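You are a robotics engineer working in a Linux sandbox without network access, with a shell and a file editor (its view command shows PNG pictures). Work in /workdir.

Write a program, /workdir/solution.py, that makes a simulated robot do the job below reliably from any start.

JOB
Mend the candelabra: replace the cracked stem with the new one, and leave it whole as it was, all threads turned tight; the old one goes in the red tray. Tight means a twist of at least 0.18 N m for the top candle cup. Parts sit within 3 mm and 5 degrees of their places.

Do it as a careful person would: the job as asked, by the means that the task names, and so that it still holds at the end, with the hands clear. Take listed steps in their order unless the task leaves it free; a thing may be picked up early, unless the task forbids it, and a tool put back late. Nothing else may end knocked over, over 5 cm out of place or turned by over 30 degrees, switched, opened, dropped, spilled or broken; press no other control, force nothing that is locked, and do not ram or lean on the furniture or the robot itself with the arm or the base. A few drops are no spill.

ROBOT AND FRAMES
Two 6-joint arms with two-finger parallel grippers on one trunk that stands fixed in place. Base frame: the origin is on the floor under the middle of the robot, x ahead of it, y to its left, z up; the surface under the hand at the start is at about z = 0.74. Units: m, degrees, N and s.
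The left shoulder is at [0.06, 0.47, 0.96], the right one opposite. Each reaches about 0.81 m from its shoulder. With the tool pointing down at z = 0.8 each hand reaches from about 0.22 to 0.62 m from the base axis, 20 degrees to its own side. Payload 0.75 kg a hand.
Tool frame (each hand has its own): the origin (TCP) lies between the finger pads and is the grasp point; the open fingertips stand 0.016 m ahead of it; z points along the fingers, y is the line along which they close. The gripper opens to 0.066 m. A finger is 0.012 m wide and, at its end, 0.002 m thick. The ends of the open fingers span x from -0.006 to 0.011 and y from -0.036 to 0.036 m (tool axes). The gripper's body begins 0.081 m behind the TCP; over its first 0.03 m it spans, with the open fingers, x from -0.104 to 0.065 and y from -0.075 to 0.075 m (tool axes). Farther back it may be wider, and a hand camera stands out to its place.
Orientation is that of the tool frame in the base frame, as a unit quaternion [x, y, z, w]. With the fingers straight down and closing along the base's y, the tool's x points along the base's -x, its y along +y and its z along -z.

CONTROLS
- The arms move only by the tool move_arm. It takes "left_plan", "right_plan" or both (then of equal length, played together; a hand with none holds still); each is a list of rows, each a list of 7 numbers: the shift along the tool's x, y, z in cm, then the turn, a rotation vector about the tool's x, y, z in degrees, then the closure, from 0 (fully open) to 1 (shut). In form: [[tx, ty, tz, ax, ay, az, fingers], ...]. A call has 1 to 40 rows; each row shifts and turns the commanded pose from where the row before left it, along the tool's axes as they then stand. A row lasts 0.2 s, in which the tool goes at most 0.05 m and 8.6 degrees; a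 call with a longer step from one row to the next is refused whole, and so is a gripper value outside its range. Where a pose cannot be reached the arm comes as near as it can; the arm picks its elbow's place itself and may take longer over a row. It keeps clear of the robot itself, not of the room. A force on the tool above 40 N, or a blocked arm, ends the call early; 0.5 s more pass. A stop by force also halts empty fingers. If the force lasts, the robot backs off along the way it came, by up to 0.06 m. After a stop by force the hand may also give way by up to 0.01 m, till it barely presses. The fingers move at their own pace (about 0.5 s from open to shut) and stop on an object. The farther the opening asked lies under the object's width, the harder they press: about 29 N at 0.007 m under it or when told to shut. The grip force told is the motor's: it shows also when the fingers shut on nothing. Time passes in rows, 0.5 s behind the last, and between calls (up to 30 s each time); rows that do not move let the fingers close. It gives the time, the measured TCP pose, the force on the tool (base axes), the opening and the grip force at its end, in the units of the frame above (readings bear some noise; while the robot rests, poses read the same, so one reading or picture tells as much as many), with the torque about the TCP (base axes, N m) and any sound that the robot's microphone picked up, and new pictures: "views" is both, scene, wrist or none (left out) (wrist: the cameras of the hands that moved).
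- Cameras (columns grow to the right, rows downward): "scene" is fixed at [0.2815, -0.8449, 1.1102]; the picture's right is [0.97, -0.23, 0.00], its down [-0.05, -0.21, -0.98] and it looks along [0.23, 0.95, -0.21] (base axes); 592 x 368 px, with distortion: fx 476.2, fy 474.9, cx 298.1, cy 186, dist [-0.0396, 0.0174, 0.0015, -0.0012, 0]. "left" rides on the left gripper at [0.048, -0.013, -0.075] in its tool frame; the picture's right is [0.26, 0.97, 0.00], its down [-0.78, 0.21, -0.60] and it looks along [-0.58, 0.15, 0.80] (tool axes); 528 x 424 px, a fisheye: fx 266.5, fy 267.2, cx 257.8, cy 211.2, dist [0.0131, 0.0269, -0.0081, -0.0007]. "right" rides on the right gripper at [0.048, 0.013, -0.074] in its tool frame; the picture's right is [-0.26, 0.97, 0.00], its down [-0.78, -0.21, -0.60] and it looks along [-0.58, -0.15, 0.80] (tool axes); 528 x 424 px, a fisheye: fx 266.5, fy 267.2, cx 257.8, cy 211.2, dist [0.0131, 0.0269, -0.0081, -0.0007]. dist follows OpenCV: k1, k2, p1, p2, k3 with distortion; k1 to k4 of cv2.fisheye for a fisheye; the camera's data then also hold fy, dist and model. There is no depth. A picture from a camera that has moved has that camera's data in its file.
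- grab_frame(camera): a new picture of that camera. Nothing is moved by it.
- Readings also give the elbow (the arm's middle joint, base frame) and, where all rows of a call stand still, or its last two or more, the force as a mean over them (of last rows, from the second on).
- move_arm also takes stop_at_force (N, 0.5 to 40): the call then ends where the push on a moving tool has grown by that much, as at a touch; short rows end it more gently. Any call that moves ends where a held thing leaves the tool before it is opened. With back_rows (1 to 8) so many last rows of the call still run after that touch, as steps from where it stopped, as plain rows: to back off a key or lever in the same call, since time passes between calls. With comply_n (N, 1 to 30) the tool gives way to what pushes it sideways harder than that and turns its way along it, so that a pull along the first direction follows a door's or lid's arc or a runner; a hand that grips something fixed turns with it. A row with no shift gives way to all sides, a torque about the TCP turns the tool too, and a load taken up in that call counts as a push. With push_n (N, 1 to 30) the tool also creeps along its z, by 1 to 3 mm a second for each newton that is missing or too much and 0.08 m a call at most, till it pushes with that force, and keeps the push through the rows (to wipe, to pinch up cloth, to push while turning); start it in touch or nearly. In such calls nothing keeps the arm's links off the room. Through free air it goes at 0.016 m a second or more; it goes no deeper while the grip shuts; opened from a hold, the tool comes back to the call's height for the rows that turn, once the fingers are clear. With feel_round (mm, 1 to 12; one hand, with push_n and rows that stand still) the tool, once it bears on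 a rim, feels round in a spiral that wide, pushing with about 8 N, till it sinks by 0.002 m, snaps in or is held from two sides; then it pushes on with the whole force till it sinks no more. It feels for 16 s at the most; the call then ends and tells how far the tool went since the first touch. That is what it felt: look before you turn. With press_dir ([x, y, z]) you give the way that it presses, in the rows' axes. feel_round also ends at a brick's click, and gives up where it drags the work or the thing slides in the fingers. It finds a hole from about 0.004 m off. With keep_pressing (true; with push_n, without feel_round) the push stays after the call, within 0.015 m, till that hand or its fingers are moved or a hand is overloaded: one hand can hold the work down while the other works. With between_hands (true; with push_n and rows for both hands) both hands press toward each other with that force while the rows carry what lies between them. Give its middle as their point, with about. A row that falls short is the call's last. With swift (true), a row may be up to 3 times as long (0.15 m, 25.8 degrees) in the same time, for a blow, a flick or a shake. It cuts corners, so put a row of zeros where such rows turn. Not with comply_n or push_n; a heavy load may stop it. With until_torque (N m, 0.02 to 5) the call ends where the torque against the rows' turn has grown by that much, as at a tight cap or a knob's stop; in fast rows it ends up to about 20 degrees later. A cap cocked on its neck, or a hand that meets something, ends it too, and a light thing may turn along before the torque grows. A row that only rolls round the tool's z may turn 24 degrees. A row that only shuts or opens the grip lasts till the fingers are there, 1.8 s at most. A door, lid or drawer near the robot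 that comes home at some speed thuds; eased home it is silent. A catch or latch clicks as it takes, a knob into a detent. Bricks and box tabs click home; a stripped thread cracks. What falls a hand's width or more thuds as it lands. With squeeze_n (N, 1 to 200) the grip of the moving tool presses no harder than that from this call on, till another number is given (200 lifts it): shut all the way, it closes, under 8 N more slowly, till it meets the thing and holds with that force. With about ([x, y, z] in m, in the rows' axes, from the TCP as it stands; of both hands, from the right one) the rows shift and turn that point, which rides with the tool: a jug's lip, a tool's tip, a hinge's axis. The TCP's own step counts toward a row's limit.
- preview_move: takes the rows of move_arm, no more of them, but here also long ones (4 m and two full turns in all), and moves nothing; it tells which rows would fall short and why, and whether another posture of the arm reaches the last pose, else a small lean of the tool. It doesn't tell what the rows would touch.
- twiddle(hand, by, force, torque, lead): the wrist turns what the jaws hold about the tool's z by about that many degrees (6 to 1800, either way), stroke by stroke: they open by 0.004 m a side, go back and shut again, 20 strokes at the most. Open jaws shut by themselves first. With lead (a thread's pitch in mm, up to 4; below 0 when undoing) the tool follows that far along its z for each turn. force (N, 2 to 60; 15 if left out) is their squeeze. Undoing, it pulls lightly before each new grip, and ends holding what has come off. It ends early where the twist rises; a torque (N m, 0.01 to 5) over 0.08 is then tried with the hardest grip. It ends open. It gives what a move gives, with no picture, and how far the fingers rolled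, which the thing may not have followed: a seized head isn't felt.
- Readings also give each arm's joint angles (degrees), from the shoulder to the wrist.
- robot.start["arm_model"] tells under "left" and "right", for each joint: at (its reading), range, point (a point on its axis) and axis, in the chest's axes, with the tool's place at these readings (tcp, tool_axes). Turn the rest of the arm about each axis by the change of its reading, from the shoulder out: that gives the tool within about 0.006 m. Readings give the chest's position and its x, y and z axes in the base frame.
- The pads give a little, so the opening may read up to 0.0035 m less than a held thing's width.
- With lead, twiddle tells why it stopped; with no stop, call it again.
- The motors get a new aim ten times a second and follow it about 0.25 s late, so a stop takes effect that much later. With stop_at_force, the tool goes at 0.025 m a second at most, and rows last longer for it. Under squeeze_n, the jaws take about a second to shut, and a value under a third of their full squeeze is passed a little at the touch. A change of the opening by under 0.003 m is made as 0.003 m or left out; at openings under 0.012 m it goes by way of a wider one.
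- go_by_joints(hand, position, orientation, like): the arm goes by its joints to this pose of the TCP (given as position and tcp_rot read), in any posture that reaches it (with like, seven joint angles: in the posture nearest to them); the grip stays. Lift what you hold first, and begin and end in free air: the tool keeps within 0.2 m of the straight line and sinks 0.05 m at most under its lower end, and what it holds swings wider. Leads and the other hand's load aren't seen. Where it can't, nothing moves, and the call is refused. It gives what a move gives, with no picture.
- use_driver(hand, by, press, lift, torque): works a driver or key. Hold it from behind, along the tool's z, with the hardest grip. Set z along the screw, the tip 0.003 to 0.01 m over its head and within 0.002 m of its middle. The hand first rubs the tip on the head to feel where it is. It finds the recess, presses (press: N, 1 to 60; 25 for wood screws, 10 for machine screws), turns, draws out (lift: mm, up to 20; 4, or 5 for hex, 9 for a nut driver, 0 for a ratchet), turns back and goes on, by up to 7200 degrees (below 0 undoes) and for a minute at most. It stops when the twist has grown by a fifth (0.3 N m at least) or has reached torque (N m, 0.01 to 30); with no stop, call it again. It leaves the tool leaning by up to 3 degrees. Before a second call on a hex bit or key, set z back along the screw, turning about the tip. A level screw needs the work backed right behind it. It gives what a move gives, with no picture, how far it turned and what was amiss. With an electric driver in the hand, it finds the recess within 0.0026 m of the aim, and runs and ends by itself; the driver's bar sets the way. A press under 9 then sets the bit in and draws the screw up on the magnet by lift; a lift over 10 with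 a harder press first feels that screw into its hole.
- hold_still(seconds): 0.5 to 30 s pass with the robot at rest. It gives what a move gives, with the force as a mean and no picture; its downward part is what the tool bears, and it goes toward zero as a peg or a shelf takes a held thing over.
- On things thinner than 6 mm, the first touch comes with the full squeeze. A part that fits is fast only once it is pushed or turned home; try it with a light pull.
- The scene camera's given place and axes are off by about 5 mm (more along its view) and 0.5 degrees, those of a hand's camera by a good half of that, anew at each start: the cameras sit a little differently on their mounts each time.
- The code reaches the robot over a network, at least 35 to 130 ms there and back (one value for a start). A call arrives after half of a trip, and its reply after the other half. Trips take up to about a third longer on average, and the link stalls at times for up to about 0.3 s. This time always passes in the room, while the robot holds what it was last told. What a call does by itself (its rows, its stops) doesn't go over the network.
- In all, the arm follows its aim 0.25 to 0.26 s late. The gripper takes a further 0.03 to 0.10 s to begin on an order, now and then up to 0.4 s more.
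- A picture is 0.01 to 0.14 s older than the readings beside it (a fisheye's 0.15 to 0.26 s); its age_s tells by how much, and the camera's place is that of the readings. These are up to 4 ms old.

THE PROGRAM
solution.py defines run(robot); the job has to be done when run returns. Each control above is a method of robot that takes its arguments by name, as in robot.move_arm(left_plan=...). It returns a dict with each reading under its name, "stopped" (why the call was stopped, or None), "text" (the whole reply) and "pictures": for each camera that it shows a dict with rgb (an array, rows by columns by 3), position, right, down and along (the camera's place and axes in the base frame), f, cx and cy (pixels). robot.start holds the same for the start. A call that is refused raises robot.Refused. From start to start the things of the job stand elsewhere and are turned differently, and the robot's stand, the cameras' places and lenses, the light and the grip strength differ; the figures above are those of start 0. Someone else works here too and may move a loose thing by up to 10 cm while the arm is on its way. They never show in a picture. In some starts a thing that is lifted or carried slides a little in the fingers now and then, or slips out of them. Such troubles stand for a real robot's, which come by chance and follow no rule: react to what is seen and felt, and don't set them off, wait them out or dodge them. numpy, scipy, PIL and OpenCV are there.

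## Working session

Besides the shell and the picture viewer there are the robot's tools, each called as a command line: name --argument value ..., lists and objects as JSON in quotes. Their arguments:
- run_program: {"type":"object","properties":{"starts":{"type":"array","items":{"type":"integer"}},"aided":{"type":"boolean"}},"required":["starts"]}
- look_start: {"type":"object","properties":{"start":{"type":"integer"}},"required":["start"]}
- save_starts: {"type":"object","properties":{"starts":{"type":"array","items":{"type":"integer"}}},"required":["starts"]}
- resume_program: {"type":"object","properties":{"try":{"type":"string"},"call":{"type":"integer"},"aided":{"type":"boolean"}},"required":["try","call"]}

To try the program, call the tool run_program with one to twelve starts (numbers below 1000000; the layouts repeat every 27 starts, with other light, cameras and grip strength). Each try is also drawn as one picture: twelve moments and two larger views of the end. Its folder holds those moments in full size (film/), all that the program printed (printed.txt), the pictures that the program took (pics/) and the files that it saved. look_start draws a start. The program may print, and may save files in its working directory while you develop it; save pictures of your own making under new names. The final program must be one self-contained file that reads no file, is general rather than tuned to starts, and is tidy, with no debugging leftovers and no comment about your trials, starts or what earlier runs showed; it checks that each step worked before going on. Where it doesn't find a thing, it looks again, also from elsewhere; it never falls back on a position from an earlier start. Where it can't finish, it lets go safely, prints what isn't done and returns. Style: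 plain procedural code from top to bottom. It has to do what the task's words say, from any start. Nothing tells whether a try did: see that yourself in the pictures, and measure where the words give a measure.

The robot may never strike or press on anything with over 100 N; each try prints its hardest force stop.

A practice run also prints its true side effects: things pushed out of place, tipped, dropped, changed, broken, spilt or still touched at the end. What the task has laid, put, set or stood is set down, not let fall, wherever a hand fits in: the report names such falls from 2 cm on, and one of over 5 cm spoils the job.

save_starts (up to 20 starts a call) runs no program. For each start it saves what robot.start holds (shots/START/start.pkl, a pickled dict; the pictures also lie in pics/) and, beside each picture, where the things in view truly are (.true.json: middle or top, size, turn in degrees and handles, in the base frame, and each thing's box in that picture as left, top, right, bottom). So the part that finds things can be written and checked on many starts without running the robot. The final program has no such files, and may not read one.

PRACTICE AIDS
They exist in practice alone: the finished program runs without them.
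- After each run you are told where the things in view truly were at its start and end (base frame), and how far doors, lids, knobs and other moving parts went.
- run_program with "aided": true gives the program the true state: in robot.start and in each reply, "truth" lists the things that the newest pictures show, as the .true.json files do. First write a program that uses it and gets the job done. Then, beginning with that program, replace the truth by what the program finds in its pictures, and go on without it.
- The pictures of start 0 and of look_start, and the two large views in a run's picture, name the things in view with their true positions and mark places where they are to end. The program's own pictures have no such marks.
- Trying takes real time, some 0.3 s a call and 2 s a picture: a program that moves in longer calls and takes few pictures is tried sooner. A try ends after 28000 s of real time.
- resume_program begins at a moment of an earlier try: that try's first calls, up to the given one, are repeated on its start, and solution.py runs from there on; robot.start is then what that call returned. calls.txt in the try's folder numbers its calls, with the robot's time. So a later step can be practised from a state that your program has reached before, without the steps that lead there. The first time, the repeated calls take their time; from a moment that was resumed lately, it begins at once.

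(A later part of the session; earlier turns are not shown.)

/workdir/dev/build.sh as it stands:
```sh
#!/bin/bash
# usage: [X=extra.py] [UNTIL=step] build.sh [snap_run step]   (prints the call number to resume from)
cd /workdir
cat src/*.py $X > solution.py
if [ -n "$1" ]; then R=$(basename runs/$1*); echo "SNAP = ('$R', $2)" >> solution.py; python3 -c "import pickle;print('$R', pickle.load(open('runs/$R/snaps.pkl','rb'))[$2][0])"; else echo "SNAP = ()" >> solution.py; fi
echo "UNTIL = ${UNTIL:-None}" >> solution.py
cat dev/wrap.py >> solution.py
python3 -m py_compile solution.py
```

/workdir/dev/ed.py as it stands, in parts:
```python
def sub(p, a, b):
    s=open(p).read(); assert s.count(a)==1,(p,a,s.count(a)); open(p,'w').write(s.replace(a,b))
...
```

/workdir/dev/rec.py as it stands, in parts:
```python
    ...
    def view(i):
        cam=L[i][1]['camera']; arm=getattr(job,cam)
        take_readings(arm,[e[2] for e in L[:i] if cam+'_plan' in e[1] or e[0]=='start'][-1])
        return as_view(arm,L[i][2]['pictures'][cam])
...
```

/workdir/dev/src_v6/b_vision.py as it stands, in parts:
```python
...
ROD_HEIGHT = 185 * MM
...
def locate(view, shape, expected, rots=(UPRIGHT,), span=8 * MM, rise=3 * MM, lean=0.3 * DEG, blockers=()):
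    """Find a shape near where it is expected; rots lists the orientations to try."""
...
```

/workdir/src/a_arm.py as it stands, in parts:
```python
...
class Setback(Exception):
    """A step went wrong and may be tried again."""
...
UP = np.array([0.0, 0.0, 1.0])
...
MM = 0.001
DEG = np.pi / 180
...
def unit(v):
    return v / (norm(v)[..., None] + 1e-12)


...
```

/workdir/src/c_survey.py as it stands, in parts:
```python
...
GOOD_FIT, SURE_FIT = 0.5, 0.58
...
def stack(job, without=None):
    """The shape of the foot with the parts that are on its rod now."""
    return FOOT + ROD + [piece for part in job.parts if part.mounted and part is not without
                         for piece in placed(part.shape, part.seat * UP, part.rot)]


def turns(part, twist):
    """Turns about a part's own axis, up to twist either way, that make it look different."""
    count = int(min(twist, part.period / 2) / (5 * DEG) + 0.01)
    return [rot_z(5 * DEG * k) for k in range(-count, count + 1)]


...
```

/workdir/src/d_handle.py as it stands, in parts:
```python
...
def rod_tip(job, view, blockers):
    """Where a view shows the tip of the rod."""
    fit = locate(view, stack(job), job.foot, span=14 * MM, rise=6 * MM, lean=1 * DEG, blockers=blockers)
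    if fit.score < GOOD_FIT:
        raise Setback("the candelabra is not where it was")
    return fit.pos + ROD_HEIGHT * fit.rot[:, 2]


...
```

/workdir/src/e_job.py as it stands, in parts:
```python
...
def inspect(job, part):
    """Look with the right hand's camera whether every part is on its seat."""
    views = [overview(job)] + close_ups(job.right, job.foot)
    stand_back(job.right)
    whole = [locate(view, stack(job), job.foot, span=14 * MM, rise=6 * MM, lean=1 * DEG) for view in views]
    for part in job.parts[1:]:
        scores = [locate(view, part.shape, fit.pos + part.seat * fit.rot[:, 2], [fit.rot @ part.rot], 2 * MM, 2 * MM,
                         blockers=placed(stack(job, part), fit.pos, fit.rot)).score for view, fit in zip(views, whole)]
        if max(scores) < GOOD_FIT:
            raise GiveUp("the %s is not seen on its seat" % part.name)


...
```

```bash
cd /workdir && cat src/b_vision.py
```

```text
# ---------------------------------------------------------------- shapes (in mm, as unions of convex pieces)

def solid(points, colour):
    points = np.array(points, float) * MM
    return Record(points=points, planes=np.unique(ConvexHull(points).equations.round(5), axis=0), colour=colour,
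                  thickness=np.ptp(points, axis=0).min())


def lathed(profile, colour, sides=36, x=0.0):
    """A solid of revolution from (radius, height) pairs."""
    angles = np.arange(sides) * 2 * np.pi / sides
    return solid([(x + r * np.cos(a), r * np.sin(a), z) for r, z in profile for a in angles], colour)


def tube(a, b, radius):
    """A brass tube between two (x, z) points."""
    ball = [radius * rot_z(i * np.pi / 4) @ rot_y(j * np.pi / 4) @ UP for i in range(8) for j in range(5)]
    return solid([point + (x, 0, z) for x, z in (a, b) for point in ball], "brass")


def branch(side):
    """One arm of the arm piece with its saucer and candle cup."""
    bends = [(side * x, z) for x, z in [(13, 12.4), (35.5, 12.5), (50.6, 4.5), (68.8, 4.5), (73.7, 10), (76, 19)]]
    profiles = [[(20.7, 21.2), (21, 23.3)], [(14.2, 23.3), (14.2, 44)], [(14.2, 44), (15.5, 47.7)]]
    return [lathed(profile, "brass", 24, 76 * side) for profile in profiles] + [tube(a, b, 4) for a, b in zip(bends, bends[1:])]


def placed(shape, pos, rot=UPRIGHT):
    """A shape moved to a pose."""
    result = []
    for piece in shape:
        normals = piece.planes[:, :3] @ rot.T
        result.append(Record(points=piece.points @ rot.T + pos, colour=piece.colour, thickness=piece.thickness,
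                             planes=np.column_stack([normals, piece.planes[:, 3] - normals @ pos])))
    return result


def depth_of(shape, rot):
    """How far a turned shape reaches below its origin."""
    return -min((piece.points @ rot[2]).min() for piece in shape)


TABLE = 0.74
ROD_HEIGHT = 185 * MM
FOOT = [lathed([(57.6, 0), (58, 1.4), (58, 3.5), (57.6, 6), (44, 12), (22, 19)], "brass", 48),
        lathed([(14.4, 22), (16.3, 25), (16.1, 28)], "brass")]
ROD = [lathed([(3.7, 28), (3.7, 171)], "steel", 24), lathed([(4, 171), (4, 183), (2.6, 185)], "steel", 24)]
STEM = [lathed([(11.6, 0), (22.1, 12), (24.8, 18), (26.1, 25), (26.1, 40), (24.5, 47), (21.9, 52), (11.3, 65)], "blue")]
COLLAR = [lathed([(15.6, 0), (17.7, 1.5), (17.7, 12.5), (15.8, 14)], "brass")]
ARMS = [lathed([(12.9, 0), (14.9, 2), (14.9, 22), (12.9, 24)], "brass")] + branch(1) + branch(-1)
BALL = [lathed([(10.2, 0), (16.2, 4.5), (19.2, 10), (19.9, 16), (19, 22), (15.6, 27.5), (9.8, 32)], "white")]
PAN = [lathed([(25.8, 0), (27.8, 1.2), (27.8, 10.8), (25.8, 12)], "brass", 12)]
CUP = [lathed([(10.6, 0), (12.1, 1.2), (12.1, 12)], "brass"),
       lathed([(12.1, 12), (14.1, 14), (14.1, 33)], "brass"),
       lathed([(14.1, 33), (15.3, 36)], "brass")]
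TRAY = [solid([(x + r * np.cos(a), y + r * np.sin(a), z) for x in (-48, 48) for y in (-48, 48)
               for r, z in ((10, 0), (12, 24)) for a in np.arange(16) * np.pi / 8], "red")]
FINGER_END = np.array([(-1.2, 0, 16), (5.8, 0.1, 16.4), (-1, 2, 16), (8.9, 0.3, 16.7),
                       (-26.1, 6.8, -54), (17.1, 3.2, -32), (18.7, 21.3, -32), (-12, 22, -54)])
FINGER_ROOT = np.array([(17, 3, -32), (19, 22, -32), (30, 4, -46), (30, 36, -46), (30, 4, -62), (30, 36, -62),
                        (-26, 7, -54), (-26, 30, -62)])
FINGERS = {side: [solid(points * (1, side, 1), "dark") for points in (FINGER_END, FINGER_ROOT)] for side in (1, -1)}


# ---------------------------------------------------------------- pictures

def look(arm):
    """A picture of the arm's camera with what is needed to measure in it."""
    picture = arm.robot.grab_frame(camera=arm.name)["pictures"][arm.name]
    return as_view(arm, picture)


def as_view(arm, picture):
    rgb = picture["rgb"].astype(np.float32)
    rgb *= 150 / max(np.percentile(rgb[::4, ::4, 1], 75), 10)
    smooth = cv2.GaussianBlur(rgb, (0, 0), 0.6)
    opponent = smooth @ np.array([[1, 1, 1], [1.5, -1.5, 0], [1.2, 1.2, -2.4]], np.float32).T / 3
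    view = Record(arm=arm, q=arm.q.copy(), gap=arm.gap, picture=picture, smooth=smooth, opponent=opponent, maps={})
    place_camera(view)
    return view


def place_camera(view):
    """Work out where the camera and the fingers were, by the arm's present calibration."""
    arm = view.arm
    view.tcp, view.tool = chain(arm, view.q + arm.offset)[:2]
    view.pos, view.rot = view.tcp + view.tool @ arm.eye, view.tool @ arm.eye_rot
    view.fingers = fingers_at(view.tcp, view.tool, view.gap)


def fingers_at(pos, rot, gap):
    return [piece for side in (1, -1) for piece in placed(FINGERS[side], pos + side * gap / 2 * rot[:, 1], rot)]


def fisheye_gain(picture, angle):
    k, square = picture["dist"], angle * angle
    return 1 + square * (k[0] + square * (k[1] + square * (k[2] + square * k[3])))


def project(view, points):
    """Pixels of points in the base frame."""
    picture, local = view.picture, (points - view.pos) @ view.rot
    off_axis = np.hypot(local[..., 0], local[..., 1]) + 1e-12
    angle = np.minimum(np.arctan2(off_axis, local[..., 2]), 1.6)
    scale = angle * fisheye_gain(picture, angle) / off_axis
    return local[..., :2] * scale[..., None] * (picture["f"], picture["fy"]) + (picture["cx"], picture["cy"])


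def camera_rays(picture, pixels):
    """Unit rays of pixels in the camera's own axes."""
    flat = (pixels - (picture["cx"], picture["cy"])) / (picture["f"], picture["fy"])
    angle = bent = norm(flat) + 1e-12
    for _ in range(8):
        angle = bent / fisheye_gain(picture, angle)
    return np.concatenate([flat * (np.sin(angle) / bent)[..., None], np.cos(angle)[..., None]], axis=-1)


def in_picture(view, pixels):
    rows, columns = view.smooth.shape[:2]
    centred = norm(pixels - (view.picture["cx"], view.picture["cy"])) < 1.08 * view.picture["f"]
    return centred & (pixels > 4).all(-1) & (pixels < (columns - 5, rows - 5)).all(-1)


def sample(image, pixels):
    """Image values at a 2-D array of pixels."""
    return cv2.remap(image, pixels.astype(np.float32), None, cv2.INTER_LINEAR, borderMode=cv2.BORDER_REPLICATE)


def tints(view):
    """Log ratios red to green and green to blue of each pixel."""
    logs = np.log(cv2.GaussianBlur(view.smooth, (0, 0), 0.8) + 6)
    return logs[..., :2] - logs[..., 1:]


def colour_map(view, colour):
    """How well each pixel fits a colour, from 0 to 1, judged against the table's tint."""
    if colour not in view.maps:
        def above(value, edge, width):
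            return np.clip(0.5 + (value - edge) / width, 0, 1)
        red, yellow = np.moveaxis(tints(view) - view.arm.table_tint, -1, 0)
        light = view.smooth.max(axis=2)
        if colour == "brass":
            fit = above(yellow, 0.3, 0.3) * above(-red, -0.55, 0.2)
        elif colour == "blue":
            fit = above(-yellow, 0.55, 0.25)
        elif colour == "red":
            fit = above(red, 0.45, 0.2) * above(-yellow, -0.1, 0.2)
        elif colour == "wood":
            fit = above(-abs(red), -0.1, 0.06) * above(-abs(yellow - 0.03), -0.15, 0.08) * above(light, 70, 20)
        elif colour == "dark":
            fit = above(-light, -70, 30)
        else:
            fit = above(-red - yellow, 0.12, 0.12) * above(yellow, -0.55, 0.2) * above(light, 45, 30)
        view.maps[colour] = fit.astype(np.float32)
    return view.maps[colour]


def edge_map(view):
    """Edge direction of each pixel as a doubled-angle vector, near length 1 on a clear edge."""
    if "edges" not in view.maps:
        gx, gy = (cv2.Sobel(view.opponent, cv2.CV_32F, *order, scale=1 / 8) for order in ((1, 0), (0, 1)))
        xx, yy, xy = (cv2.GaussianBlur((a * b).sum(axis=2), (0, 0), 0.9) for a, b in ((gx, gx), (gy, gy), (gx, gy)))
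        view.maps["edges"] = np.dstack([xx - yy, 2 * xy]) / (xx + yy + 12)[..., None]
    return view.maps["edges"]


# ---------------------------------------------------------------- fitting shapes to pictures

def meeting(eye, points, piece, margin):
    """Where the rays through some points enter a convex piece, in multiples of the points' distance; infinite if they miss it."""
    middle, result = piece.points.mean(axis=0), np.full(len(points), np.inf)
    near = norm(np.cross(unit(points - eye), middle - eye)) < norm(piece.points - middle).max() + margin
    rate = (points[near] - eye) @ piece.planes[:, :3].T + 1e-15
    crossing = -(piece.planes[:, :3] @ eye + piece.planes[:, 3] - margin) / rate
    enters, leaves = np.where(rate < 0, crossing, 0).max(axis=1), np.where(rate > 0, crossing, np.inf).min(axis=1)
    result[near] = np.where(enters < leaves, enters, np.inf)
    return result


def outline(view, shape, blockers=(), spacing=2.5):
    """Visible silhouette of a placed shape among other pieces.

    Gives points, their pixels, outward normals, the colours a step inward, and whether the same colour lies behind.
    """
    points, tangents, owner = [], [], []
    for index, piece in enumerate(shape):
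        rays = piece.points - view.pos
        ahead = unit(rays.mean(axis=0))
        right = unit(np.cross(view.rot[:, 1], ahead))
        flat = rays @ np.column_stack([right, np.cross(ahead, right)]) / np.maximum(rays @ ahead, MM)[:, None]
        loop = cv2.convexHull((1000 * flat).astype(np.float32), returnPoints=False).ravel()
        loop = np.r_[loop, loop[0]]
        length = np.r_[0, np.cumsum(norm(np.diff(unit(rays[loop]), axis=0)))] * view.picture["f"]
        part, side = np.modf(np.interp(np.arange(spacing / 2, length[-1], spacing), length, np.arange(len(loop))))
        a, b = piece.points[loop[side.astype(int)]], piece.points[loop[side.astype(int) + 1]]
        points.append(a + (b - a) * part[:, None])
        tangents.append(unit(b - a))
        owner.append(np.full(len(a), index))
    points, tangents, owner = map(np.concatenate, (points, tangents, owner))
    pixels = project(view, points)
    normals = unit(project(view, points + 1e-5 * tangents) - pixels)[:, ::-1] * (1, -1)
    widths = np.array([piece.thickness for piece in shape])[owner] * view.picture["f"] / norm(points - view.pos)
    seen = in_picture(view, pixels) & (norm(points - view.pos) > 52 * MM)
    colours, backed = np.array([piece.colour for piece in shape])[owner], np.zeros(len(points), bool)
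    for index, piece in enumerate([*shape, *blockers, *view.fingers]):
        depth = np.where(owner == index, np.inf, meeting(view.pos, points, piece, 0.4 * MM if index < len(shape) else MM))
        seen &= depth >= 1
        backed |= (depth < np.inf) & (colours == piece.colour)
    inward = -normals * np.maximum(2.5, 0.12 * widths)[:, None]
    return Record(points=points[seen], pixels=pixels[seen], normals=normals[seen], colours=colours[seen],
                  inward=inward[seen], backed=backed[seen])


def match_scores(view, line, shifts):
    """How well an outline fits the picture's edges and colours at each of some shifts."""
    if len(line.points) < 12:
        return np.zeros(len(shifts))
    pixels = project(view, line.points + shifts[:, None])
    nx, ny = line.normals.T
    edge = (sample(edge_map(view), pixels) * np.column_stack([nx * nx - ny * ny, 2 * nx * ny])).sum(axis=2)
    inside = np.zeros_like(edge)
    for colour in set(line.colours):
        own = line.colours == colour
        inside[:, own] = sample(colour_map(view, colour), pixels[:, own] + line.inward[own])
    bare = (line.colours == "brass") & ~line.backed
    inside *= 1 - bare * sample(colour_map(view, "brass"), pixels + 3 * line.normals)
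    return ((np.maximum(edge, -0.2) * (0.3 + 0.5 * inside) + 0.2 * inside) * in_picture(view, pixels)).mean(axis=1)


def score_at(view, shape, pos, rot, blockers=()):
    return match_scores(view, outline(view, placed(shape, pos, rot), blockers), np.zeros((1, 3)))[0]


def edge_offsets(view, line, reach):
    """For each outline point, the distance in pixels along its normal to the best edge, and that edge's weight."""
    steps = np.arange(-reach - 1, reach + 1.01, 0.5)
    across = line.pixels[:, None] + line.normals[:, None] * steps[:, None]
    along = (line.normals[:, ::-1] * (1, -1))[:, None]
    profile = sum(sample(view.opponent, across + k * along) for k in (-1.2, 0, 1.2)) / 3
    slope = norm(profile[:, 2:] - profile[:, :-2])
    before, here, after = slope[:, :-2], slope[:, 1:-1], slope[:, 2:]
    peak = (here >= before) & (here > after)
    best = np.arange(len(peak)), (peak * np.sqrt(here) / (1 + (steps[2:-2] / reach) ** 2)).argmax(axis=1)
    between = (after - before)[best] / np.maximum((2 * here - before - after)[best], 1e-6)
    return steps[2:-2][best[1]] + 0.25 * np.clip(between, -1, 1), peak[best] * np.clip((here[best] - 1.5) / 4, 0, 1)


def refine(view, shape, pos, rot, slack, blockers, reaches=(4, 3, 2, 2, 2)):
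    """Pull a shape's pose onto the edges in a view; slack holds its expected error in shift and turn."""
    moved, support = np.zeros(6), 0.0
    prior = 1 / np.square(slack)
    for reach in reaches:
        line = outline(view, placed(shape, pos, rot), blockers)
        if len(line.points) < 12:
            return Record(pos=pos, rot=rot, score=0.0, support=0.0, count=0)
        offset, weight = edge_offsets(view, line, reach)
        slope = ((project(view, line.points + 1e-5 * np.eye(3)[:, None]) - line.pixels) * line.normals).sum(2).T / 1e-5
        slope = np.hstack([slope, np.cross(line.points - pos, slope)])
        support = np.mean(weight * (abs(offset) < 1))
        weight = weight / (1 + (offset / (0.4 * reach)) ** 2) ** 2
        change = np.linalg.solve(np.diag(prior) + slope.T @ (slope * weight[:, None]), slope.T @ (offset * weight) - prior * moved)
        moved += change
        pos, rot = pos + change[:3], turned(change[3:]) @ rot
    score = (score_at(view, shape, pos, rot, blockers) + support) / 2
    return Record(pos=pos, rot=rot, score=score, support=support, count=len(line.points))


def best_shift(view, shape, pos, rot, span, rise, blockers):
    """The shift of a shape, within span sideways and rise in height, at which it fits the view best."""
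    line = outline(view, placed(shape, pos, rot), blockers, spacing=4)
    if len(line.points) < 12:
        return 0.0, pos
    middle = line.points.mean(axis=0)
    distance, ahead = norm(middle - view.pos), unit(middle - view.pos)
    across = unit(np.cross(ahead, UP))
    pitch = 1.8 * distance / view.picture["f"]
    deep = 0.7 * pitch * distance / norm(np.cross(line.points - middle, ahead)).max()
    extent = np.hypot(span, rise)
    ticks = [size * np.arange(-int(extent / size), int(extent / size) + 1) for size in (pitch, pitch, min(deep, 2 * rise))]
    shifts = np.stack(np.meshgrid(*ticks), axis=-1).reshape(-1, 3) @ np.array([across, np.cross(across, ahead), ahead])
    shifts = shifts[(norm(shifts * FLAT) <= span) & (abs(shifts[:, 2]) <= rise)]
    scores = np.concatenate([match_scores(view, line, shifts[k:k + 2000]) for k in range(0, len(shifts), 2000)])
    return scores.max(), pos + shifts[scores.argmax()]


def best_fit(fits):
    return max(fits, key=lambda fit: fit.score)


def locate(view, shape, expected, rots=(UPRIGHT,), span=8 * MM, rise=3 * MM, lean=0.3 * DEG, blockers=()):
    """Find a shape near where it is expected; rots lists the orientations to try."""
    def best_of(pos, rots, span, rise):
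        return max([(*best_shift(view, shape, pos, rot, span, rise, blockers), rot) for rot in rots], key=lambda trial: trial[0])[1:]
    pos, rot = best_of(expected, rots, span, rise)
    if len(rots) > 1:
        pos, rot = best_of(pos, [rot_z(angle * DEG) @ rot for angle in range(-3, 4)], 4 * MM, 3 * MM)
    slack = [span, span, rise, lean, lean, 5 * DEG]
    fit = refine(view, shape, pos, rot, slack, blockers)
    if fit.support > 0.75:
        return fit
    return best_fit([fit, refine(view, shape, expected, rot, slack, blockers, (7, 5, 4, 3, 2, 2, 2))])


# ---------------------------------------------------------------- calibration

def calibrate_mount(arm, views):
    """Find where the camera sits on the hand from the outline of the fingers."""
    steady = as_view(arm, dict(views[0].picture, rgb=np.max([view.smooth for view in views], axis=0)))
    steady.pos, steady.rot, steady.fingers = arm.eye, arm.eye_rot, []
    fingers = fingers_at(np.zeros(3), UPRIGHT, views[0].gap)
    ends, roots = fingers[::2], placed(fingers[1::2], 4 * MM * UP)
    _, shift = best_shift(steady, ends, np.zeros(3), UPRIGHT, 12 * MM, 10 * MM, roots)
    fit = refine(steady, ends, shift, UPRIGHT, [3 * MM] * 3 + [0.25 * DEG] * 3, placed(roots, shift))
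    if fit.support < 0.6:
        raise Setback("the %s camera does not show its fingers" % arm.name)
    arm.eye, arm.eye_rot = fit.rot.T @ (arm.eye - fit.pos), fit.rot.T @ arm.eye_rot


def features(view):
    """Rays and descriptors of the distinct spots of the room in a view."""
    dark = cv2.morphologyEx((view.smooth.max(axis=2) < 65).astype(np.uint8), cv2.MORPH_OPEN, np.ones((5, 5)))
    grey = np.clip(view.smooth.mean(axis=2), 0, 255).astype(np.uint8)
    spots, marks = cv2.SIFT_create(900, contrastThreshold=0.015).detectAndCompute(grey, 1 - cv2.dilate(dark, np.ones((13, 13))))
    if len(spots) < 2:
        return np.zeros((2, 3)), np.zeros((2, 128))
    rays = camera_rays(view.picture, np.array([spot.pt for spot in spots]) - 0.25)
    return rays, np.sqrt(marks / marks.sum(axis=1, keepdims=True))


def shared_rays(one, other):
    """Rays of the spots that two views both show."""
    distance = 2 - 2 * one[1] @ other[1].T
    order = np.argsort(distance, axis=1)
    index, first, second = np.arange(len(distance)), order[:, 0], order[:, 1]
    clear = (distance[index, first] < 0.6 * distance[index, second]) & (distance.argmin(axis=0)[first] == index)
    a, b = one[0][clear], other[0][first[clear]]
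    if len(a) < 15:
        return a[:0], b[:0]
    _, agree = cv2.findEssentialMat(a[:, :2] / a[:, 2:], b[:, :2] / b[:, 2:], np.eye(3), cv2.RANSAC, 0.999, 0.005)
    agree = np.zeros(len(a), bool) if agree is None or agree.sum() < 14 else agree.ravel() > 0
    return a[agree], b[agree]


def calibrate_joints(arms, views, sightings=()):
    """Find the joint offsets at which rays to the same spots meet and all sightings of one upright thing agree.

    A sighting is (view, shape, fit). Returns the share of rays that meet, and the thing's place.
    """
    for view in views:
        if "spots" not in view.maps:
            view.maps["spots"] = features(view)
    pairs = [(i, j, *shared_rays(views[i].maps["spots"], views[j].maps["spots"])) for i in range(len(views)) for j in range(i)]
    one, other = (np.concatenate([np.full(len(pair[2]), pair[k]) for pair in pairs]) for k in (0, 1))
    rays_one, rays_other = (np.concatenate([pair[k] for pair in pairs]) for k in (2, 3))
    traces = []
    for view, shape, fit in sightings:
        line = outline(view, placed(shape, fit.pos, fit.rot), spacing=4)
        traces.append((view, (line.points - fit.pos) @ fit.rot @ rot_z(-bearing(fit.rot[:, 0])), line))

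    def camera(view, x):
        first = 0 if view.arm is arms[0] else 6
        pos, rot = chain(view.arm, view.q + x[first:first + 6] * DEG)[:2]
        return Record(picture=view.picture, pos=pos + rot @ view.arm.eye, rot=rot @ view.arm.eye_rot)

    def misses(x):
        cameras = [camera(view, x) for view in views]
        eyes, axes = np.array([c.pos for c in cameras]), np.array([c.rot for c in cameras])
        base = unit(eyes[one] - eyes[other])
        a, b = np.einsum("nij,nj->ni", axes[one], rays_one), np.einsum("nij,nj->ni", axes[other], rays_other)
        gap = (np.cross(a, b) * base).sum(axis=1) / np.hypot(norm(np.cross(a, base)), norm(np.cross(b, base)))
        off_line = [((project(camera(view, x), points + x[12:] * MM) - line.pixels) * line.normals).sum(axis=1) / 2
                    for view, points, line in traces]
        return np.concatenate([gap * views[0].picture["f"], *off_line])

    def costs(x, scale):
        miss = misses(x)
        return np.r_[np.sign(miss) * np.sqrt(np.log1p((miss / scale) ** 2)), x[:12] / 3, (x[14] - TABLE / MM) / 0.5]

    place = np.median([fit.pos for _, _, fit in sightings], axis=0) if sightings else TABLE * UP
    x = np.r_[arms[0].offset / DEG, arms[1].offset / DEG, place / MM]
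    for scale in (8, 2, 0.7):
        x = least_squares(costs, x, args=(scale,), ftol=1e-4).x
    for arm, offset in zip(arms, x[:12].reshape(2, 6) * DEG):
        arm.posture, arm.offset = arm.posture + offset - arm.offset, offset
        arm.pos, arm.rot = chain(arm, arm.q + offset)[:2]
    for view in views:
        place_camera(view)
    return np.sum(abs(misses(x)[:len(one)]) < 1) / max(len(one), 200), x[12:] * MM
```

```bash
cd /workdir && cat src/c_survey.py
```

```text
# ---------------------------------------------------------------- finding things on the table

CELL = 5 * MM
GRID = np.stack(np.meshgrid(np.arange(0.05, 0.8, CELL), np.arange(-0.5, 0.7, CELL), [TABLE], indexing="ij"), -1)[:, :, 0]
GOOD_FIT, SURE_FIT = 0.5, 0.58


def uncovered(view, blockers):
    """How surely each pixel shows neither the dark fingers nor any of some placed pieces."""
    free = 1 - colour_map(view, "dark")
    for piece in blockers:
        hull = cv2.convexHull(project(view, piece.points).round().astype(np.int32))
        cv2.polylines(cv2.fillConvexPoly(free, hull, 0), [hull], True, 0, 4)
    return free


def colour_votes(views, colour, height, blockers=()):
    """For each view and each cell of the table: how well a colour fits at a height above it, and how surely that is shown."""
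    pixels = [project(view, GRID + height * UP) for view in views]
    shown = [in_picture(v, p) * sample(uncovered(v, blockers), p) for v, p in zip(views, pixels)]
    return np.array([sample(colour_map(v, colour), p) for v, p in zip(views, pixels)]), np.array(shown)


def likely_places(views, shape, blockers, count=5):
    """Places on the table where the colours of the shape's core stand out from their surroundings."""
    core = [piece for piece in shape if np.ptp(piece.points[:, 1]) > 20 * MM > norm(piece.points.mean(axis=0) * FLAT)]
    match = np.zeros(GRID.shape[:2])
    for piece in core:
        fit, shown = colour_votes(views, piece.colour, piece.points[:, 2].mean(), blockers)
        share, size = (fit * shown).sum(axis=0) / (shown.sum(axis=0) + 0.3), np.ptp(piece.points[:, 1]) / CELL
        match += cv2.GaussianBlur(share, (0, 0), 0.25 * size) - cv2.GaussianBlur(share, (0, 0), 0.7 * size)
    places = []
    while len(places) < count and match.max() > 0.04 * len(core):
        places.append(GRID.reshape(-1, 3)[match.argmax()])
        match *= norm(GRID - places[-1]) > 0.03
    return places


def seen_near(views, shape, place, rots, blockers):
    """The pose of a shape near a place, and its mean score, in the views that show most of it there."""
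    views = sorted(views, key=lambda view: -len(outline(view, placed(shape, place), blockers, 4).points))[:3]
    fits = [locate(view, shape, place, rots, 22 * MM, 8 * MM, blockers=blockers) for view in views]
    scores, counts = np.array([(fit.score, fit.count) for fit in fits]).T
    return Record(pos=np.average([fit.pos for fit in fits], axis=0, weights=(scores ** 4 * counts) ** 2 + 1e-12),
                  rot=fits[scores.argmax()].rot, score=scores.sum() / max(np.count_nonzero(counts), 1.4))


def attitudes(part, step):
    """Orientations in which a part may have come to rest, about step degrees apart."""
    if part.shape is ARMS:
        return [rot_z(turn * DEG) @ rot_x(tilt * DEG) for tilt in (0, 90, 180, 270) for turn in range(0, 180, step // 3)]
    return [rot_z(turn) @ rot_x(tilt * DEG) for tilt in range(0, 91 if part.reversible else 181, step)
            for turn in np.linspace(0, 2 * np.pi, int(360 / step * np.sin(tilt * DEG)) + 1, endpoint=False)]


def joint_fit(views, sizes, rot, scores, places):
    """Join what some views show of one thing: the point where the lines of sight cross, and the mean score."""
    weights = sizes * np.square(scores) + 1e-6
    rays = unit(np.array(places) - [view.pos for view in views])
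    across = weights[:, None, None] * (np.eye(3) - 0.97 * rays[:, None] * rays[..., None])
    pos = np.linalg.solve(across.sum(axis=0), np.einsum("nij,nj->i", across, places))
    return Record(pos=pos, rot=rot, places=places, score=sizes @ scores / (sizes.sum() + 10))


def lying_near(views, part, place, blockers):
    """The pose and score of a part that rests any way round near a place, by the views that show most of it."""
    shape = placed(part.shape + part.marks, -part.height * UP)
    sizes = np.array([len(outline(view, placed(part.shape, place), blockers).points) for view in views])
    views, sizes = [views[k] for k in np.argsort(sizes)[-4:]], np.sort(sizes)[-4:]

    def trials(place, span, step):
        fits = [joint_fit(views, sizes, rot, *zip(*[best_shift(view, shape, place + depth_of(shape, rot) * UP, rot, span, 8 * MM, blockers)
                                                    for view in views])) for rot in attitudes(part, step)]
        return sorted(fits, key=lambda fit: -fit.score)

    def polished(trial):
        rot = trial.rot
        for lean, reaches in ((4, (5, 3, 2)), (3, (3, 2, 2)), (0.1, (3, 2, 2))):
            fits = []
            for view, pos in zip(views, trial.places):
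                fits.append(refine(view, shape, pos, rot, [4 * MM] * 3 + [lean * DEG] * 3, blockers, reaches))
                rot = fits[-1].rot if fits[-1].score > 0.4 else rot
        scores = [fit.score * min(1, 1.5 * fit.count / (size + 1)) for fit, size in zip(fits, sizes)]
        return joint_fit(views, sizes, rot, scores, [fit.pos for fit in fits])

    fit = trials(place, 20 * MM, 30)[0]
    if fit.score > 0.3:
        fit = best_fit(map(polished, trials(at_height(fit.pos, place[2]), 8 * MM, 18)[:5]))
    return Record(pos=fit.pos - part.height * fit.rot[:, 2], rot=fit.rot, score=fit.score)


def signed_distance(mask):
    return (distance_transform_edt(mask) - distance_transform_edt(~mask)).astype(np.float32) * CELL


def map_table(job, views):
    """Note each cell's distance from what clutters the table: for things to stand on, and for the hand to pass over."""
    fit, shown = colour_votes(views, "wood", 0, surroundings(job))
    bare = (np.sum(fit * shown > 0.6, axis=0) >= 2) | (job.room > 0) & (np.sum(shown > 0.6, axis=0) < 5)
    bare = cv2.medianBlur((bare | (clearance([(GRID, 0.012)], standing_discs(job)) < 0)).astype(np.uint8), 3) > 0
    passable = bare | (clearance([(GRID, 0.012)], [(job.foot, 0.058), (job.tray.pos, 0.078)]) < 0)
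    passable[:np.argmax(bare.mean(axis=1) > 0.5 * bare.mean(axis=1).max()) + 3] = True
    job.room, job.headroom = signed_distance(bare), signed_distance(passable)


# ---------------------------------------------------------------- the first look round

# Radius from the shoulder, bearing, height and pitch of the hand.
LOOKOUTS = {"right": [(0.44, 66, 1.06, 76), (0.46, 52, 1.02, 46), (0.40, 28, 1.06, 66)],
            "left": [(0.36, -62, 1.06, 72), (0.40, -20, 1.06, 78), (0.36, -5, 1.04, 55), (0.34, -42, 1.02, 48)]}
COLUMN = FOOT + [piece for shape, seat in ((STEM, 28), (COLLAR, 93), (BALL, 131), (PAN, 163), (CUP, 175))
                 for piece in placed(shape, seat * MM * UP)]


def go_to_lookout(arm, radius, angle, height, pitch):
    pos = at_height(arm.shoulder + radius * heading(angle * DEG), height)
    glide(arm, pos, facing(arm, pos, pitch * DEG))


def stand_back(arm):
    rise(arm)
    go_to_lookout(arm, *LOOKOUTS[arm.name][2])


def overview(job):
    """One view of the whole table."""
    rise(job.left)
    go_to_lookout(job.left, 0.27, -42, 1.08, 80)
    return look(job.left)


def look_round(arm, aside=0):
    """Views of the table from the arm's lookouts, moved outward and up by aside."""
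    views = []
    for radius, angle, height, pitch in LOOKOUTS[arm.name]:
        go_to_lookout(arm, radius + aside, angle, height + aside, pitch)
        views.append(look(arm))
    return views


def learn_table_tint(arm, views):
    middle = GRID[50:110, 60:160]
    arm.table_tint = np.median(np.concatenate([sample(tints(view), project(view, middle))[in_picture(view, project(view, middle))]
                                               for view in views]), axis=0)


def close_ups(arm, foot):
    views = []
    for back, height, pitch in ((0.17, 0.93, 25), (0.09, 1.0, 62)):
        radius = min(norm((foot - arm.shoulder) * FLAT) - back, 0.53 + HAND * np.cos(pitch * DEG))
        go_to_lookout(arm, max(radius, 0.27), bearing(foot - arm.shoulder) / DEG, height if radius > 0.27 else 1.04, pitch)
        views.append(look(arm))
    return views


def new_part(name, shape, seat, width, pitch, height, pad, period=0):
    """A part that sits seat mm up the rod and looks the same when turned by its period.

    It is gripped at a pitch, with the tool's point pad at a height on its axis.
    """
    ends = (-1, shape[0].points[:, 2].max() / MM + 0.7)
    bore = [lathed([(4.6, z), (4.6, z + 0.3)], "dark", 16) for z in ends if shape[0].colour != "brass"]
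    return Record(name=name, shape=shape, marks=bore, seat=seat * MM, width=width * MM, pitch=pitch * DEG,
                  height=height * MM, pad=np.array(pad) * MM, period=period * DEG, reversible=len(shape) == 1,
                  pos=None, rot=UPRIGHT, faced=None, mounted=True, astray=False)


def new_job(robot):
    job = Record(left=new_arm(robot, "left"), right=new_arm(robot, "right"), room=0, relay=None, strokes=0, touched=None,
                 tray=Record(name="tray", shape=TRAY, period=90 * DEG, pos=None, rot=UPRIGHT),
                 old=new_part("cracked stem", STEM, 28, 51, 25, 33, (3, 0, 5)),
                 new=new_part("new stem", STEM, 28, 51, 25, 33, (3, 0, 5)),
                 collar=new_part("collar", COLLAR, 93, 35.4, 72, 6, (3, 0, 13)),
                 branches=new_part("arm piece", ARMS, 107, 29.6, 74, 11, (3, 0, 10), 180),
                 ball=new_part("ball", BALL, 131, 39.8, 72, 16, (3, 0, 6)),
                 pan=new_part("drip pan", PAN, 163, 54.5, 72, 6, (3, 0, 13), 30),
                 cup=new_part("candle cup", CUP, 175, 28.5, 72, 18, (1.5, 0, 8)))
    job.parts = [job.old, job.new, job.collar, job.branches, job.ball, job.pan, job.cup]
    job.new.mounted = False
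    return job


def search(job, name, finder):
    """The best of the fits that a finder makes in the latest views; if none is sure, look round from elsewhere."""
    for aside, enough in ((0.04, SURE_FIT), (-0.02, GOOD_FIT), (None, GOOD_FIT)):
        fits = finder(job.views)
        if any(fit.score > enough for fit in fits):
            return best_fit(fits)
        if aside is not None:
            job.views = job.views + look_round(job.left, aside) + look_round(job.right, aside)
    raise GiveUp("the %s is nowhere to be seen" % name)


def find_standing(job, name, shape, rots=(UPRIGHT,), blockers=()):
    """The pose of a thing that stands upright on the table."""
    fit = search(job, name, lambda views: [seen_near(views, shape, place, rots, blockers)
                                           for place in likely_places(views, shape, blockers)])
    return at_height(fit.pos, TABLE), rot_z(bearing(fit.rot[:, 0]))


def find_tray(job, blockers):
    rots = [rot_z(angle * DEG) for angle in range(0, 90, 5)]
    job.tray.pos, job.tray.rot = find_standing(job, job.tray.name, TRAY, rots, blockers)


def note_pose(job, part, fit):
    """Note from a fit whether a part sits on the rod, stands on the table or has toppled, and where."""
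    upright = (abs(fit.rot[2, 2]) if part.reversible else fit.rot[2, 2]) > np.cos(14 * DEG)
    middle = fit.pos + part.height * fit.rot[:, 2]
    part.mounted = norm((middle - job.foot) * FLAT) < 8 * MM and (upright or part is not job.cup)
    part.pos, part.rot = fit.pos, fit.rot
    if upright or part.mounted:
        part.pos, part.rot = middle - part.height * UP, rot_z(bearing(fit.rot[:, 0]))


def find_part(job, part, blockers, *places):
    """Find a part however it lies, on the table or at one of some other places."""
    note_pose(job, part, search(job, part.name, lambda views: [
        lying_near(views, part, place, blockers) for place in [*places, *likely_places(views, part.shape, blockers)]]))


def survey(job):
    """Calibrate both arms and find the candelabra, the new stem, the tray and the free table."""
    arms, views = [job.left, job.right], []
    for arm in reversed(arms):
        own = [look(arm)] + look_round(arm)
        learn_table_tint(arm, own)
        calibrate_mount(arm, own)
        views += own
    calibrate_joints(arms, views)
    job.views = views
    job.foot = find_standing(job, "candelabra", COLUMN)[0]
    views += close_ups(job.right, job.foot)
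    stand_back(job.right)
    views += close_ups(job.left, job.foot)
    for span in (25 * MM, 10 * MM):
        sightings = [(view, COLUMN, locate(view, COLUMN, job.foot, span=span, rise=span / 2, lean=2 * DEG)) for view in views]
        share, job.foot = calibrate_joints(arms, views, [s for s in sightings if s[2].score > GOOD_FIT])
    if share < 0.5:
        raise Setback("the arms' readings cannot be matched with their pictures")
    yaws = [rot_z(angle * DEG) for angle in range(0, 180, 3)]
    hub = job.foot + job.branches.seat * UP
    job.branches.rot = max(yaws, key=lambda rot: sum(score_at(view, ARMS, hub, rot) for view in views[-4:]))
    job.views = views
    find_tray(job, placed(stack(job), job.foot))
    find_part(job, job.new, surroundings(job, job.new))
    map_table(job, views)


# ---------------------------------------------------------------- choosing where to set parts down

# The hand seen from above, as discs: distance outward from the TCP, and radius.
STEEP_HAND = [(-0.08, 0.055), (-0.02, 0.085), (0.06, 0.045)]
LOW_HAND = [(-0.07, 0.08), (-0.12, 0.08), (-0.2, 0.055)]
SLANTED, STEEP, PLUMB = 45 * DEG, 72 * DEG, 90 * DEG

# The hand as balls: middle in the tool frame, and radius, in mm. A finger's y counts from its inner face.
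BODY_BALLS = [(0, y, -97, 22) for y in (-55, -25, 25, 55)] + [(42, 0, -92, 25), (-45, 0, -100, 24), (-82, 0, -100, 24),
                                                              (0, 0, -135, 42), (0, 0, -170, 42), (0, 0, -205, 42)]
FINGER_BALLS = [(3, 0, 13, 3.5), (2, 0, 0, 9), (1, 2, -18, 14), (0, 5, -36, 19), (2, 10, -56, 27)]
DECK_EDGE, DECK_TOP = 0.19, 0.835  # the arms stand on a deck that is higher than the table


def hand_balls(arm, pos, rot, gap):
    """Balls round the hand and forearm at a TCP pose, with a margin that grows away from the fingertips."""
    fingers = [(x, side * (y + gap / 2 / MM), z, radius) for x, y, z, radius in FINGER_BALLS for side in (1, -1)]
    balls = np.array(BODY_BALLS + fingers) * MM
    elbow, wrist = chain(arm, joints_for(arm, pos, rot))[2][2:4]
    forearm = [(*(wrist + share * (elbow - wrist)), 0.045) for share in (0.15, 0.3, 0.45)]
    return np.vstack([np.column_stack([pos + balls[:, :3] @ rot.T, balls[:, 3] + np.clip(-0.1 * balls[:, 2], MM, 10 * MM)]), forearm])


def crowding(job, balls, part, clutter=0.1):
    """For each set of balls: how deep it gets into the table, the deck, clutter of some height and all things but a part."""
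    balls = np.array(balls)
    points, x, z = balls[..., :3], balls[..., 0], balls[..., 2]
    leeway = np.min([z - TABLE, np.maximum(x - DECK_EDGE, z - DECK_TOP),
                     np.maximum(clearance_on(job.headroom, [(points, 0)]), z - TABLE - clutter)], axis=0)
    for piece in surroundings(job, part) + placed(TRAY, job.tray.pos, job.tray.rot):
        near = np.all((points > piece.points.min(axis=0) - 0.06) & (points < piece.points.max(axis=0) + 0.06), axis=-1)
        leeway[near] = np.minimum(leeway[near], (points[near] @ piece.planes[:, :3].T + piece.planes[:, 3]).max(axis=1))
    return norm(np.maximum(balls[..., 3] - leeway, 0))


def hand_discs(arm, pos, hand):
    return [(pos + along * unit((pos - arm.shoulder) * FLAT), radius) for along, radius in hand]


def part_discs(part, pos, lengthwise):
    if part.shape is ARMS:
        return [(pos + along * lengthwise, 0.022) for along in (-0.076, -0.038, 0, 0.038, 0.076)]
    return [(pos, part.width / 2)]


def clearance(discs, others):
    return np.min([norm((a - b) * FLAT) - r - s for a, r in discs for b, s in others], axis=0)


def clearance_on(room, discs):
    return np.min([sample(room, ((pos - GRID[0, 0]) / CELL)[..., 1::-1]) - radius for pos, radius in discs], axis=0)


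def best_place(job, part, margins):
    """Where a part stands, if that will do; else the cell with the widest margins, and among ample ones, one near the candelabra."""
    margin = np.min(margins, axis=0)
    if margin.max() < -0.015:
        raise GiveUp("there is no room on the table")
    if not part.mounted and not toppled(part) and margin.flat[norm(GRID - part.pos).argmin()] > -0.005:
        return at_height(part.pos, TABLE)
    return GRID.reshape(-1, 3)[(np.minimum(margin, 0.025) - 0.02 * norm(GRID - job.foot)).argmax()]


def loose_parts(job):
    return [part for part in job.parts if not part.mounted]


def middle_of(part):
    return part.pos + part.height * part.rot[:, 2]


def toppled(part):
    return part.rot[2, 2] < 0.999


def discarded(job):
    return not job.old.mounted and norm((middle_of(job.old) - job.tray.pos) * FLAT) < 55 * MM


def next_stem(job):
    """The stem whose turn it is, if any."""
    return job.old if not discarded(job) else job.new if not job.new.mounted else None


def standing_discs(job, without=None):
    return [disc for part in loose_parts(job) if part is not without for disc in part_discs(part, middle_of(part), part.rot[:, 0])]


def candelabra_discs(job, part):
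    """The rod and, for a part that goes on above it, the arm piece."""
    if part.seat <= job.branches.seat:
        return [(job.foot, 0.015)]
    return part_discs(job.branches, job.foot, job.branches.rot[:, 0] if job.branches.mounted else heading(job.branches.faced))


def tall_discs(job, part):
    """What the hand must keep clear of while it handles a part on the table."""
    stems = [middle_of(stem) for stem in loose_parts(job) if stem.shape is STEM and stem is not part]
    return candelabra_discs(job, part) + [(pos, 0.015) for pos in stems + [job.tray.pos]]


def at_relay(job, stem):
    return job.relay is not None and not (stem.mounted or toppled(stem)) and norm((stem.pos - job.relay) * FLAT) < 20 * MM


def plan_relay(job, stem):
    """Choose the place where the left hand can take a stem from the side, and the right hand the cracked one."""
    left, right = job.left, job.right
    radius, hands = norm((GRID - left.shoulder) * FLAT), hand_discs(left, GRID, LOW_HAND)
    off_deck = hand_discs(left, GRID, [(-0.175, 0)])[0][0][..., 0] - DECK_EDGE - 0.05
    margins = [off_deck, radius - 0.38, 0.64 - radius, job.room - 0.06, clearance_on(job.headroom, hands),
               clearance(hands, [(job.tray.pos, 0.07)])]
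    if stem is job.old:
        hands += hand_discs(right, GRID, LOW_HAND[:2])
        margins.append(0.71 - norm((GRID - right.shoulder) * FLAT))
    movable = np.maximum(clearance(hands + [(GRID, 0.055)], standing_discs(job, stem)), -0.012)
    tall = clearance(hands + hand_discs(left, GRID, STEEP_HAND), tall_discs(job, stem))
    job.relay = best_place(job, stem, margins + [movable, tall])


def stem_lanes(job):
    """Discs that have to stay free for the stems and for the hands that hold them low over the table."""
    if not next_stem(job):
        return []
    lanes = hand_discs(job.left, job.relay, LOW_HAND + [(0, 0.05)]) + hand_discs(job.left, job.foot, LOW_HAND[:2])
    return lanes + hand_discs(job.right, job.relay, [(-0.08, 0.06)]) * (not discarded(job))


def askew(job, part):
    """Whether the arm piece lies too far across the left arm's way."""
    return part.shape is ARMS and abs(wrapped(bearing(part.pos - job.left.shoulder) - bearing(part.rot[:, 0]), np.pi)) > 12 * DEG


def awkward(job, part):
    """Whether a loose part has toppled, is in the way, or cannot be gripped there as it has to be."""
    if (part is job.old and discarded(job)) or (part is next_stem(job) and at_relay(job, part)):
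        return False
    discs = part_discs(part, part.pos, part.rot[:, 0])
    if toppled(part) or askew(job, part) or clearance(discs, stem_lanes(job) + [(job.foot, 0.058)]) < -0.012:
        return True
    if part.shape is STEM:
        return part is next_stem(job)
    arm, rot = job.left, facing(job.left, part.pos, STEEP - 4 * DEG)
    pos = at_height(part.pos, TABLE + part.height) - rot @ part.pad
    if clearance(hand_discs(arm, part.pos, STEEP_HAND), candelabra_discs(job, part)) < -0.012 or not in_reach(arm, pos, rot):
        return True
    its_turn = not next_stem(job) and part is loose_parts(job)[1]
    return its_turn and crowding(job, [hand_balls(arm, pos, rot, OPENING)], part, 0.075)[0] > 12 * MM


def plan_places(job):
    """Choose a place on the table for each part that still has to come off the rod or stands awkwardly."""
    left, stem, planned = job.left, next_stem(job), [(job.foot, 0.015)]
    radius, outward = norm((GRID - left.shoulder) * FLAT), unit((GRID - left.shoulder) * FLAT)
    if stem and not at_relay(job, stem):
        plan_relay(job, stem)
    for part in (job.branches, job.new, job.old, job.collar, job.ball, job.cup, job.pan):
        part.astray = not part.mounted and awkward(job, part)
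        if part is stem:
            part.place = job.relay
        elif part.astray or (part.mounted and job.old.mounted):
            discs = part_discs(part, GRID, outward)
            part.place = best_place(job, part, [
                radius - 0.25, 0.63 - radius, GRID[..., 0] - DECK_EDGE - 0.085,
                job.room - 0.045, clearance_on(job.room, discs) - 0.01, job.headroom - 0.06,
                clearance(discs, stem_lanes(job) + [(job.foot, 0.058)]),
                clearance(discs + [(GRID, 0.045)], standing_discs(job, part) + planned),
                clearance(hand_discs(left, GRID, STEEP_HAND), tall_discs(job, part))])
            planned += part_discs(part, part.place, unit((part.place - left.shoulder) * FLAT))
            part.astray = part.astray and (toppled(part) or askew(job, part) or norm((part.place - part.pos) * FLAT) > 20 * MM)


# ---------------------------------------------------------------- keeping track

def stack(job, without=None):
    """The shape of the foot with the parts that are on its rod now."""
    return FOOT + ROD + [piece for part in job.parts if part.mounted and part is not without
                         for piece in placed(part.shape, part.seat * UP, part.rot)]


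def turns(part, twist):
    """Turns about a part's own axis, up to twist either way, that make it look different."""
    count = int(min(twist, part.period / 2) / (5 * DEG) + 0.01)
    return [rot_z(5 * DEG * k) for k in range(-count, count + 1)]


def surroundings(job, *without):
    """The placed shapes of the candelabra and of the loose parts, but for some."""
    parts = [part for part in job.parts if all(part is not other for other in without)]
    return placed(FOOT + ROD, job.foot) + [piece for part in parts for piece in placed(
        part.shape, job.foot + part.seat * UP if part.mounted else part.pos, part.rot)]


def out_of_place(job, view, thing):
    """Whether a view shows the place of a thing on the table without it."""
    shape, blockers = placed(thing.shape, thing.pos, thing.rot), surroundings(job, thing)
    framed = all(in_picture(view, project(view, piece.points)).all() for piece in shape)
    shown = len(outline(view, shape, blockers, 1).points)
    if not framed or shown < max(45, 0.7 * len(outline(Record(**dict(vars(view), fingers=[])), shape, (), 1).points)):
        return False
    return locate(view, thing.shape, thing.pos, [thing.rot], 12 * MM, 6 * MM, blockers=blockers).score < GOOD_FIT


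def find_foot(job, doubtful):
    shape = [piece for piece in stack(job, doubtful) if piece.colour != "steel"]
    fit = seen_near(job.views, shape, job.foot, [UPRIGHT], ())
    job.foot = fit.pos if fit.score > GOOD_FIT else find_standing(job, "candelabra", shape)[0]


def still_there(job, thing):
    """Whether the latest views show a loose thing near its place; if so, note where."""
    fit = seen_near(job.views, thing.shape, thing.pos, [thing.rot], surroundings(job, thing))
    if fit.score > SURE_FIT:
        thing.pos = at_height(fit.pos, thing.pos[2])
    return fit.score > SURE_FIT


def take_stock(job, doubtful=None):
    """Check from above that all things are where they are believed to be; if not, find them and plan anew."""
    job.views = [overview(job)]
    things = [thing for thing in [job.tray] + loose_parts(job) if thing is not doubtful]
    if doubtful or any(out_of_place(job, job.views[0], thing) for thing in things):
        job.views += look_round(job.left) + look_round(job.right)
        find_foot(job, doubtful)
        job.views += close_ups(job.left, job.foot)
        missing = [thing for thing in things if not still_there(job, thing)] + [doubtful] * bool(doubtful)
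        for index, thing in enumerate(missing):
            others = surroundings(job, *missing[index:])
            if thing is job.tray:
                find_tray(job, others)
            else:
                find_part(job, thing, others, job.foot + thing.seat * UP if thing is doubtful else at_height(thing.pos, TABLE))
        map_table(job, job.views)
        plan_places(job)
```

```bash
cd /workdir && cat dev/ed.py && cat dev/s.sh dev/o.sh && python3 - <<'EOF'
exec(open('dev/ed.py').read())
sub(D, '''    """Where a view shows the tip of the rod."""
    fit = locate(view, stack(job), job.foot, span=14 * MM, rise=6 * MM, lean=1 * DEG, blockers=blockers)
    if fit.score < GOOD_FIT:
        raise Setback("the candelabra is not where it was")
    return fit.pos + ROD_HEIGHT * fit.rot[:, 2]
''', '''    """Where a view shows the tip of the rod; the distance of so thin a thing is trusted only within limits."""
    fit = locate(view, stack(job), job.foot, span=14 * MM, rise=6 * MM, lean=1 * DEG, blockers=blockers)
    if fit.score < GOOD_FIT:
        raise Setback("the candelabra is not where it was")
    tip = fit.pos + ROD_HEIGHT * fit.rot[:, 2]
    ray = unit(tip - view.pos)
    farther = (tip - job.foot - ROD_HEIGHT * UP) @ ray
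    return tip - (farther - np.clip(farther, -4 * MM, 4 * MM)) * ray
''')
sub(J, '''    whole = [locate(view, stack(job), job.foot, span=14 * MM, rise=6 * MM, lean=1 * DEG) for view in views]
''', '''    whole = [locate(view, stack(job), job.foot, turns(job.branches, 30 * DEG), 14 * MM, 6 * MM, 1 * DEG) for view in views]
''')
EOF
dev/build.sh; ls runs; df -h /workdir | tail -1; free -m
```

```text
def sub(p, a, b):
    s=open(p).read(); assert s.count(a)==1,(p,a,s.count(a)); open(p,'w').write(s.replace(a,b))
def between(p, a, b, new):
    s=open(p).read(); i=s.index(a); j=s.index(b,i) if b else len(s); open(p,'w').write(s[:i]+new+s[j:])
A,B,C,D,J=['/workdir/src/%s.py'%n for n in ('a_arm','b_vision','c_survey','d_handle','e_job')]
#!/bin/bash
# s.sh run : compact summary
/workdir/dev/o.sh $1 ${2:-0} 9999 'OFFSET|STEP|!!|Setb|COMES|WRENCH|MISSING|TRUTH foot|Stopp' | sed -E 's/; .*//; s/ call [0-9]+//; s/ own .*//; s/OFFSET [a-z ]*/O/; s/ [0-9]+s\]/]/; s/TRUTH //; s/ 833 / /; s/stopped in row [0-9]+ \(left hand\)://' | awk '/STEP/{printf "\n"} {printf "%s ", $0}'; echo
#!/bin/bash
# o.sh run from [to] [grep]
awk -v a=$2 -v b=${3:-99999} '{n=substr($1,2)+0} /^\[/{ok=(n>=a && n<=b)} ok' /workdir/runs/$1*/out.txt | sed 's/  */ /g; s/\[ /[/g' | grep -E "${4:-.}" | cut -c1-${W:-200}
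028_start57
028_start68
029_start57
030_start66
030_start67
030_start77
030_start83
031_start101
031_start104
031_start105
031_start107
031_start81
031_start82
031_start85
031_start86
031_start87
031_start88
031_start94
031_start97
032_start101
032_start107
032_start35
032_start36
032_start37
032_start38
032_start42
032_start45
032_start77
032_start82
032_start85
032_start87
033_start101
033_start105
033_start107
033_start38
033_start42
033_start46
033_start48
033_start49
033_start52
033_start85
034_start42
/dev/vda        252G  7.6G   74G  10% /
               total        used        free      shared  buff/cache   available
Mem:            3984         312        3722          13         148        3672
Swap:              0           0           0
```

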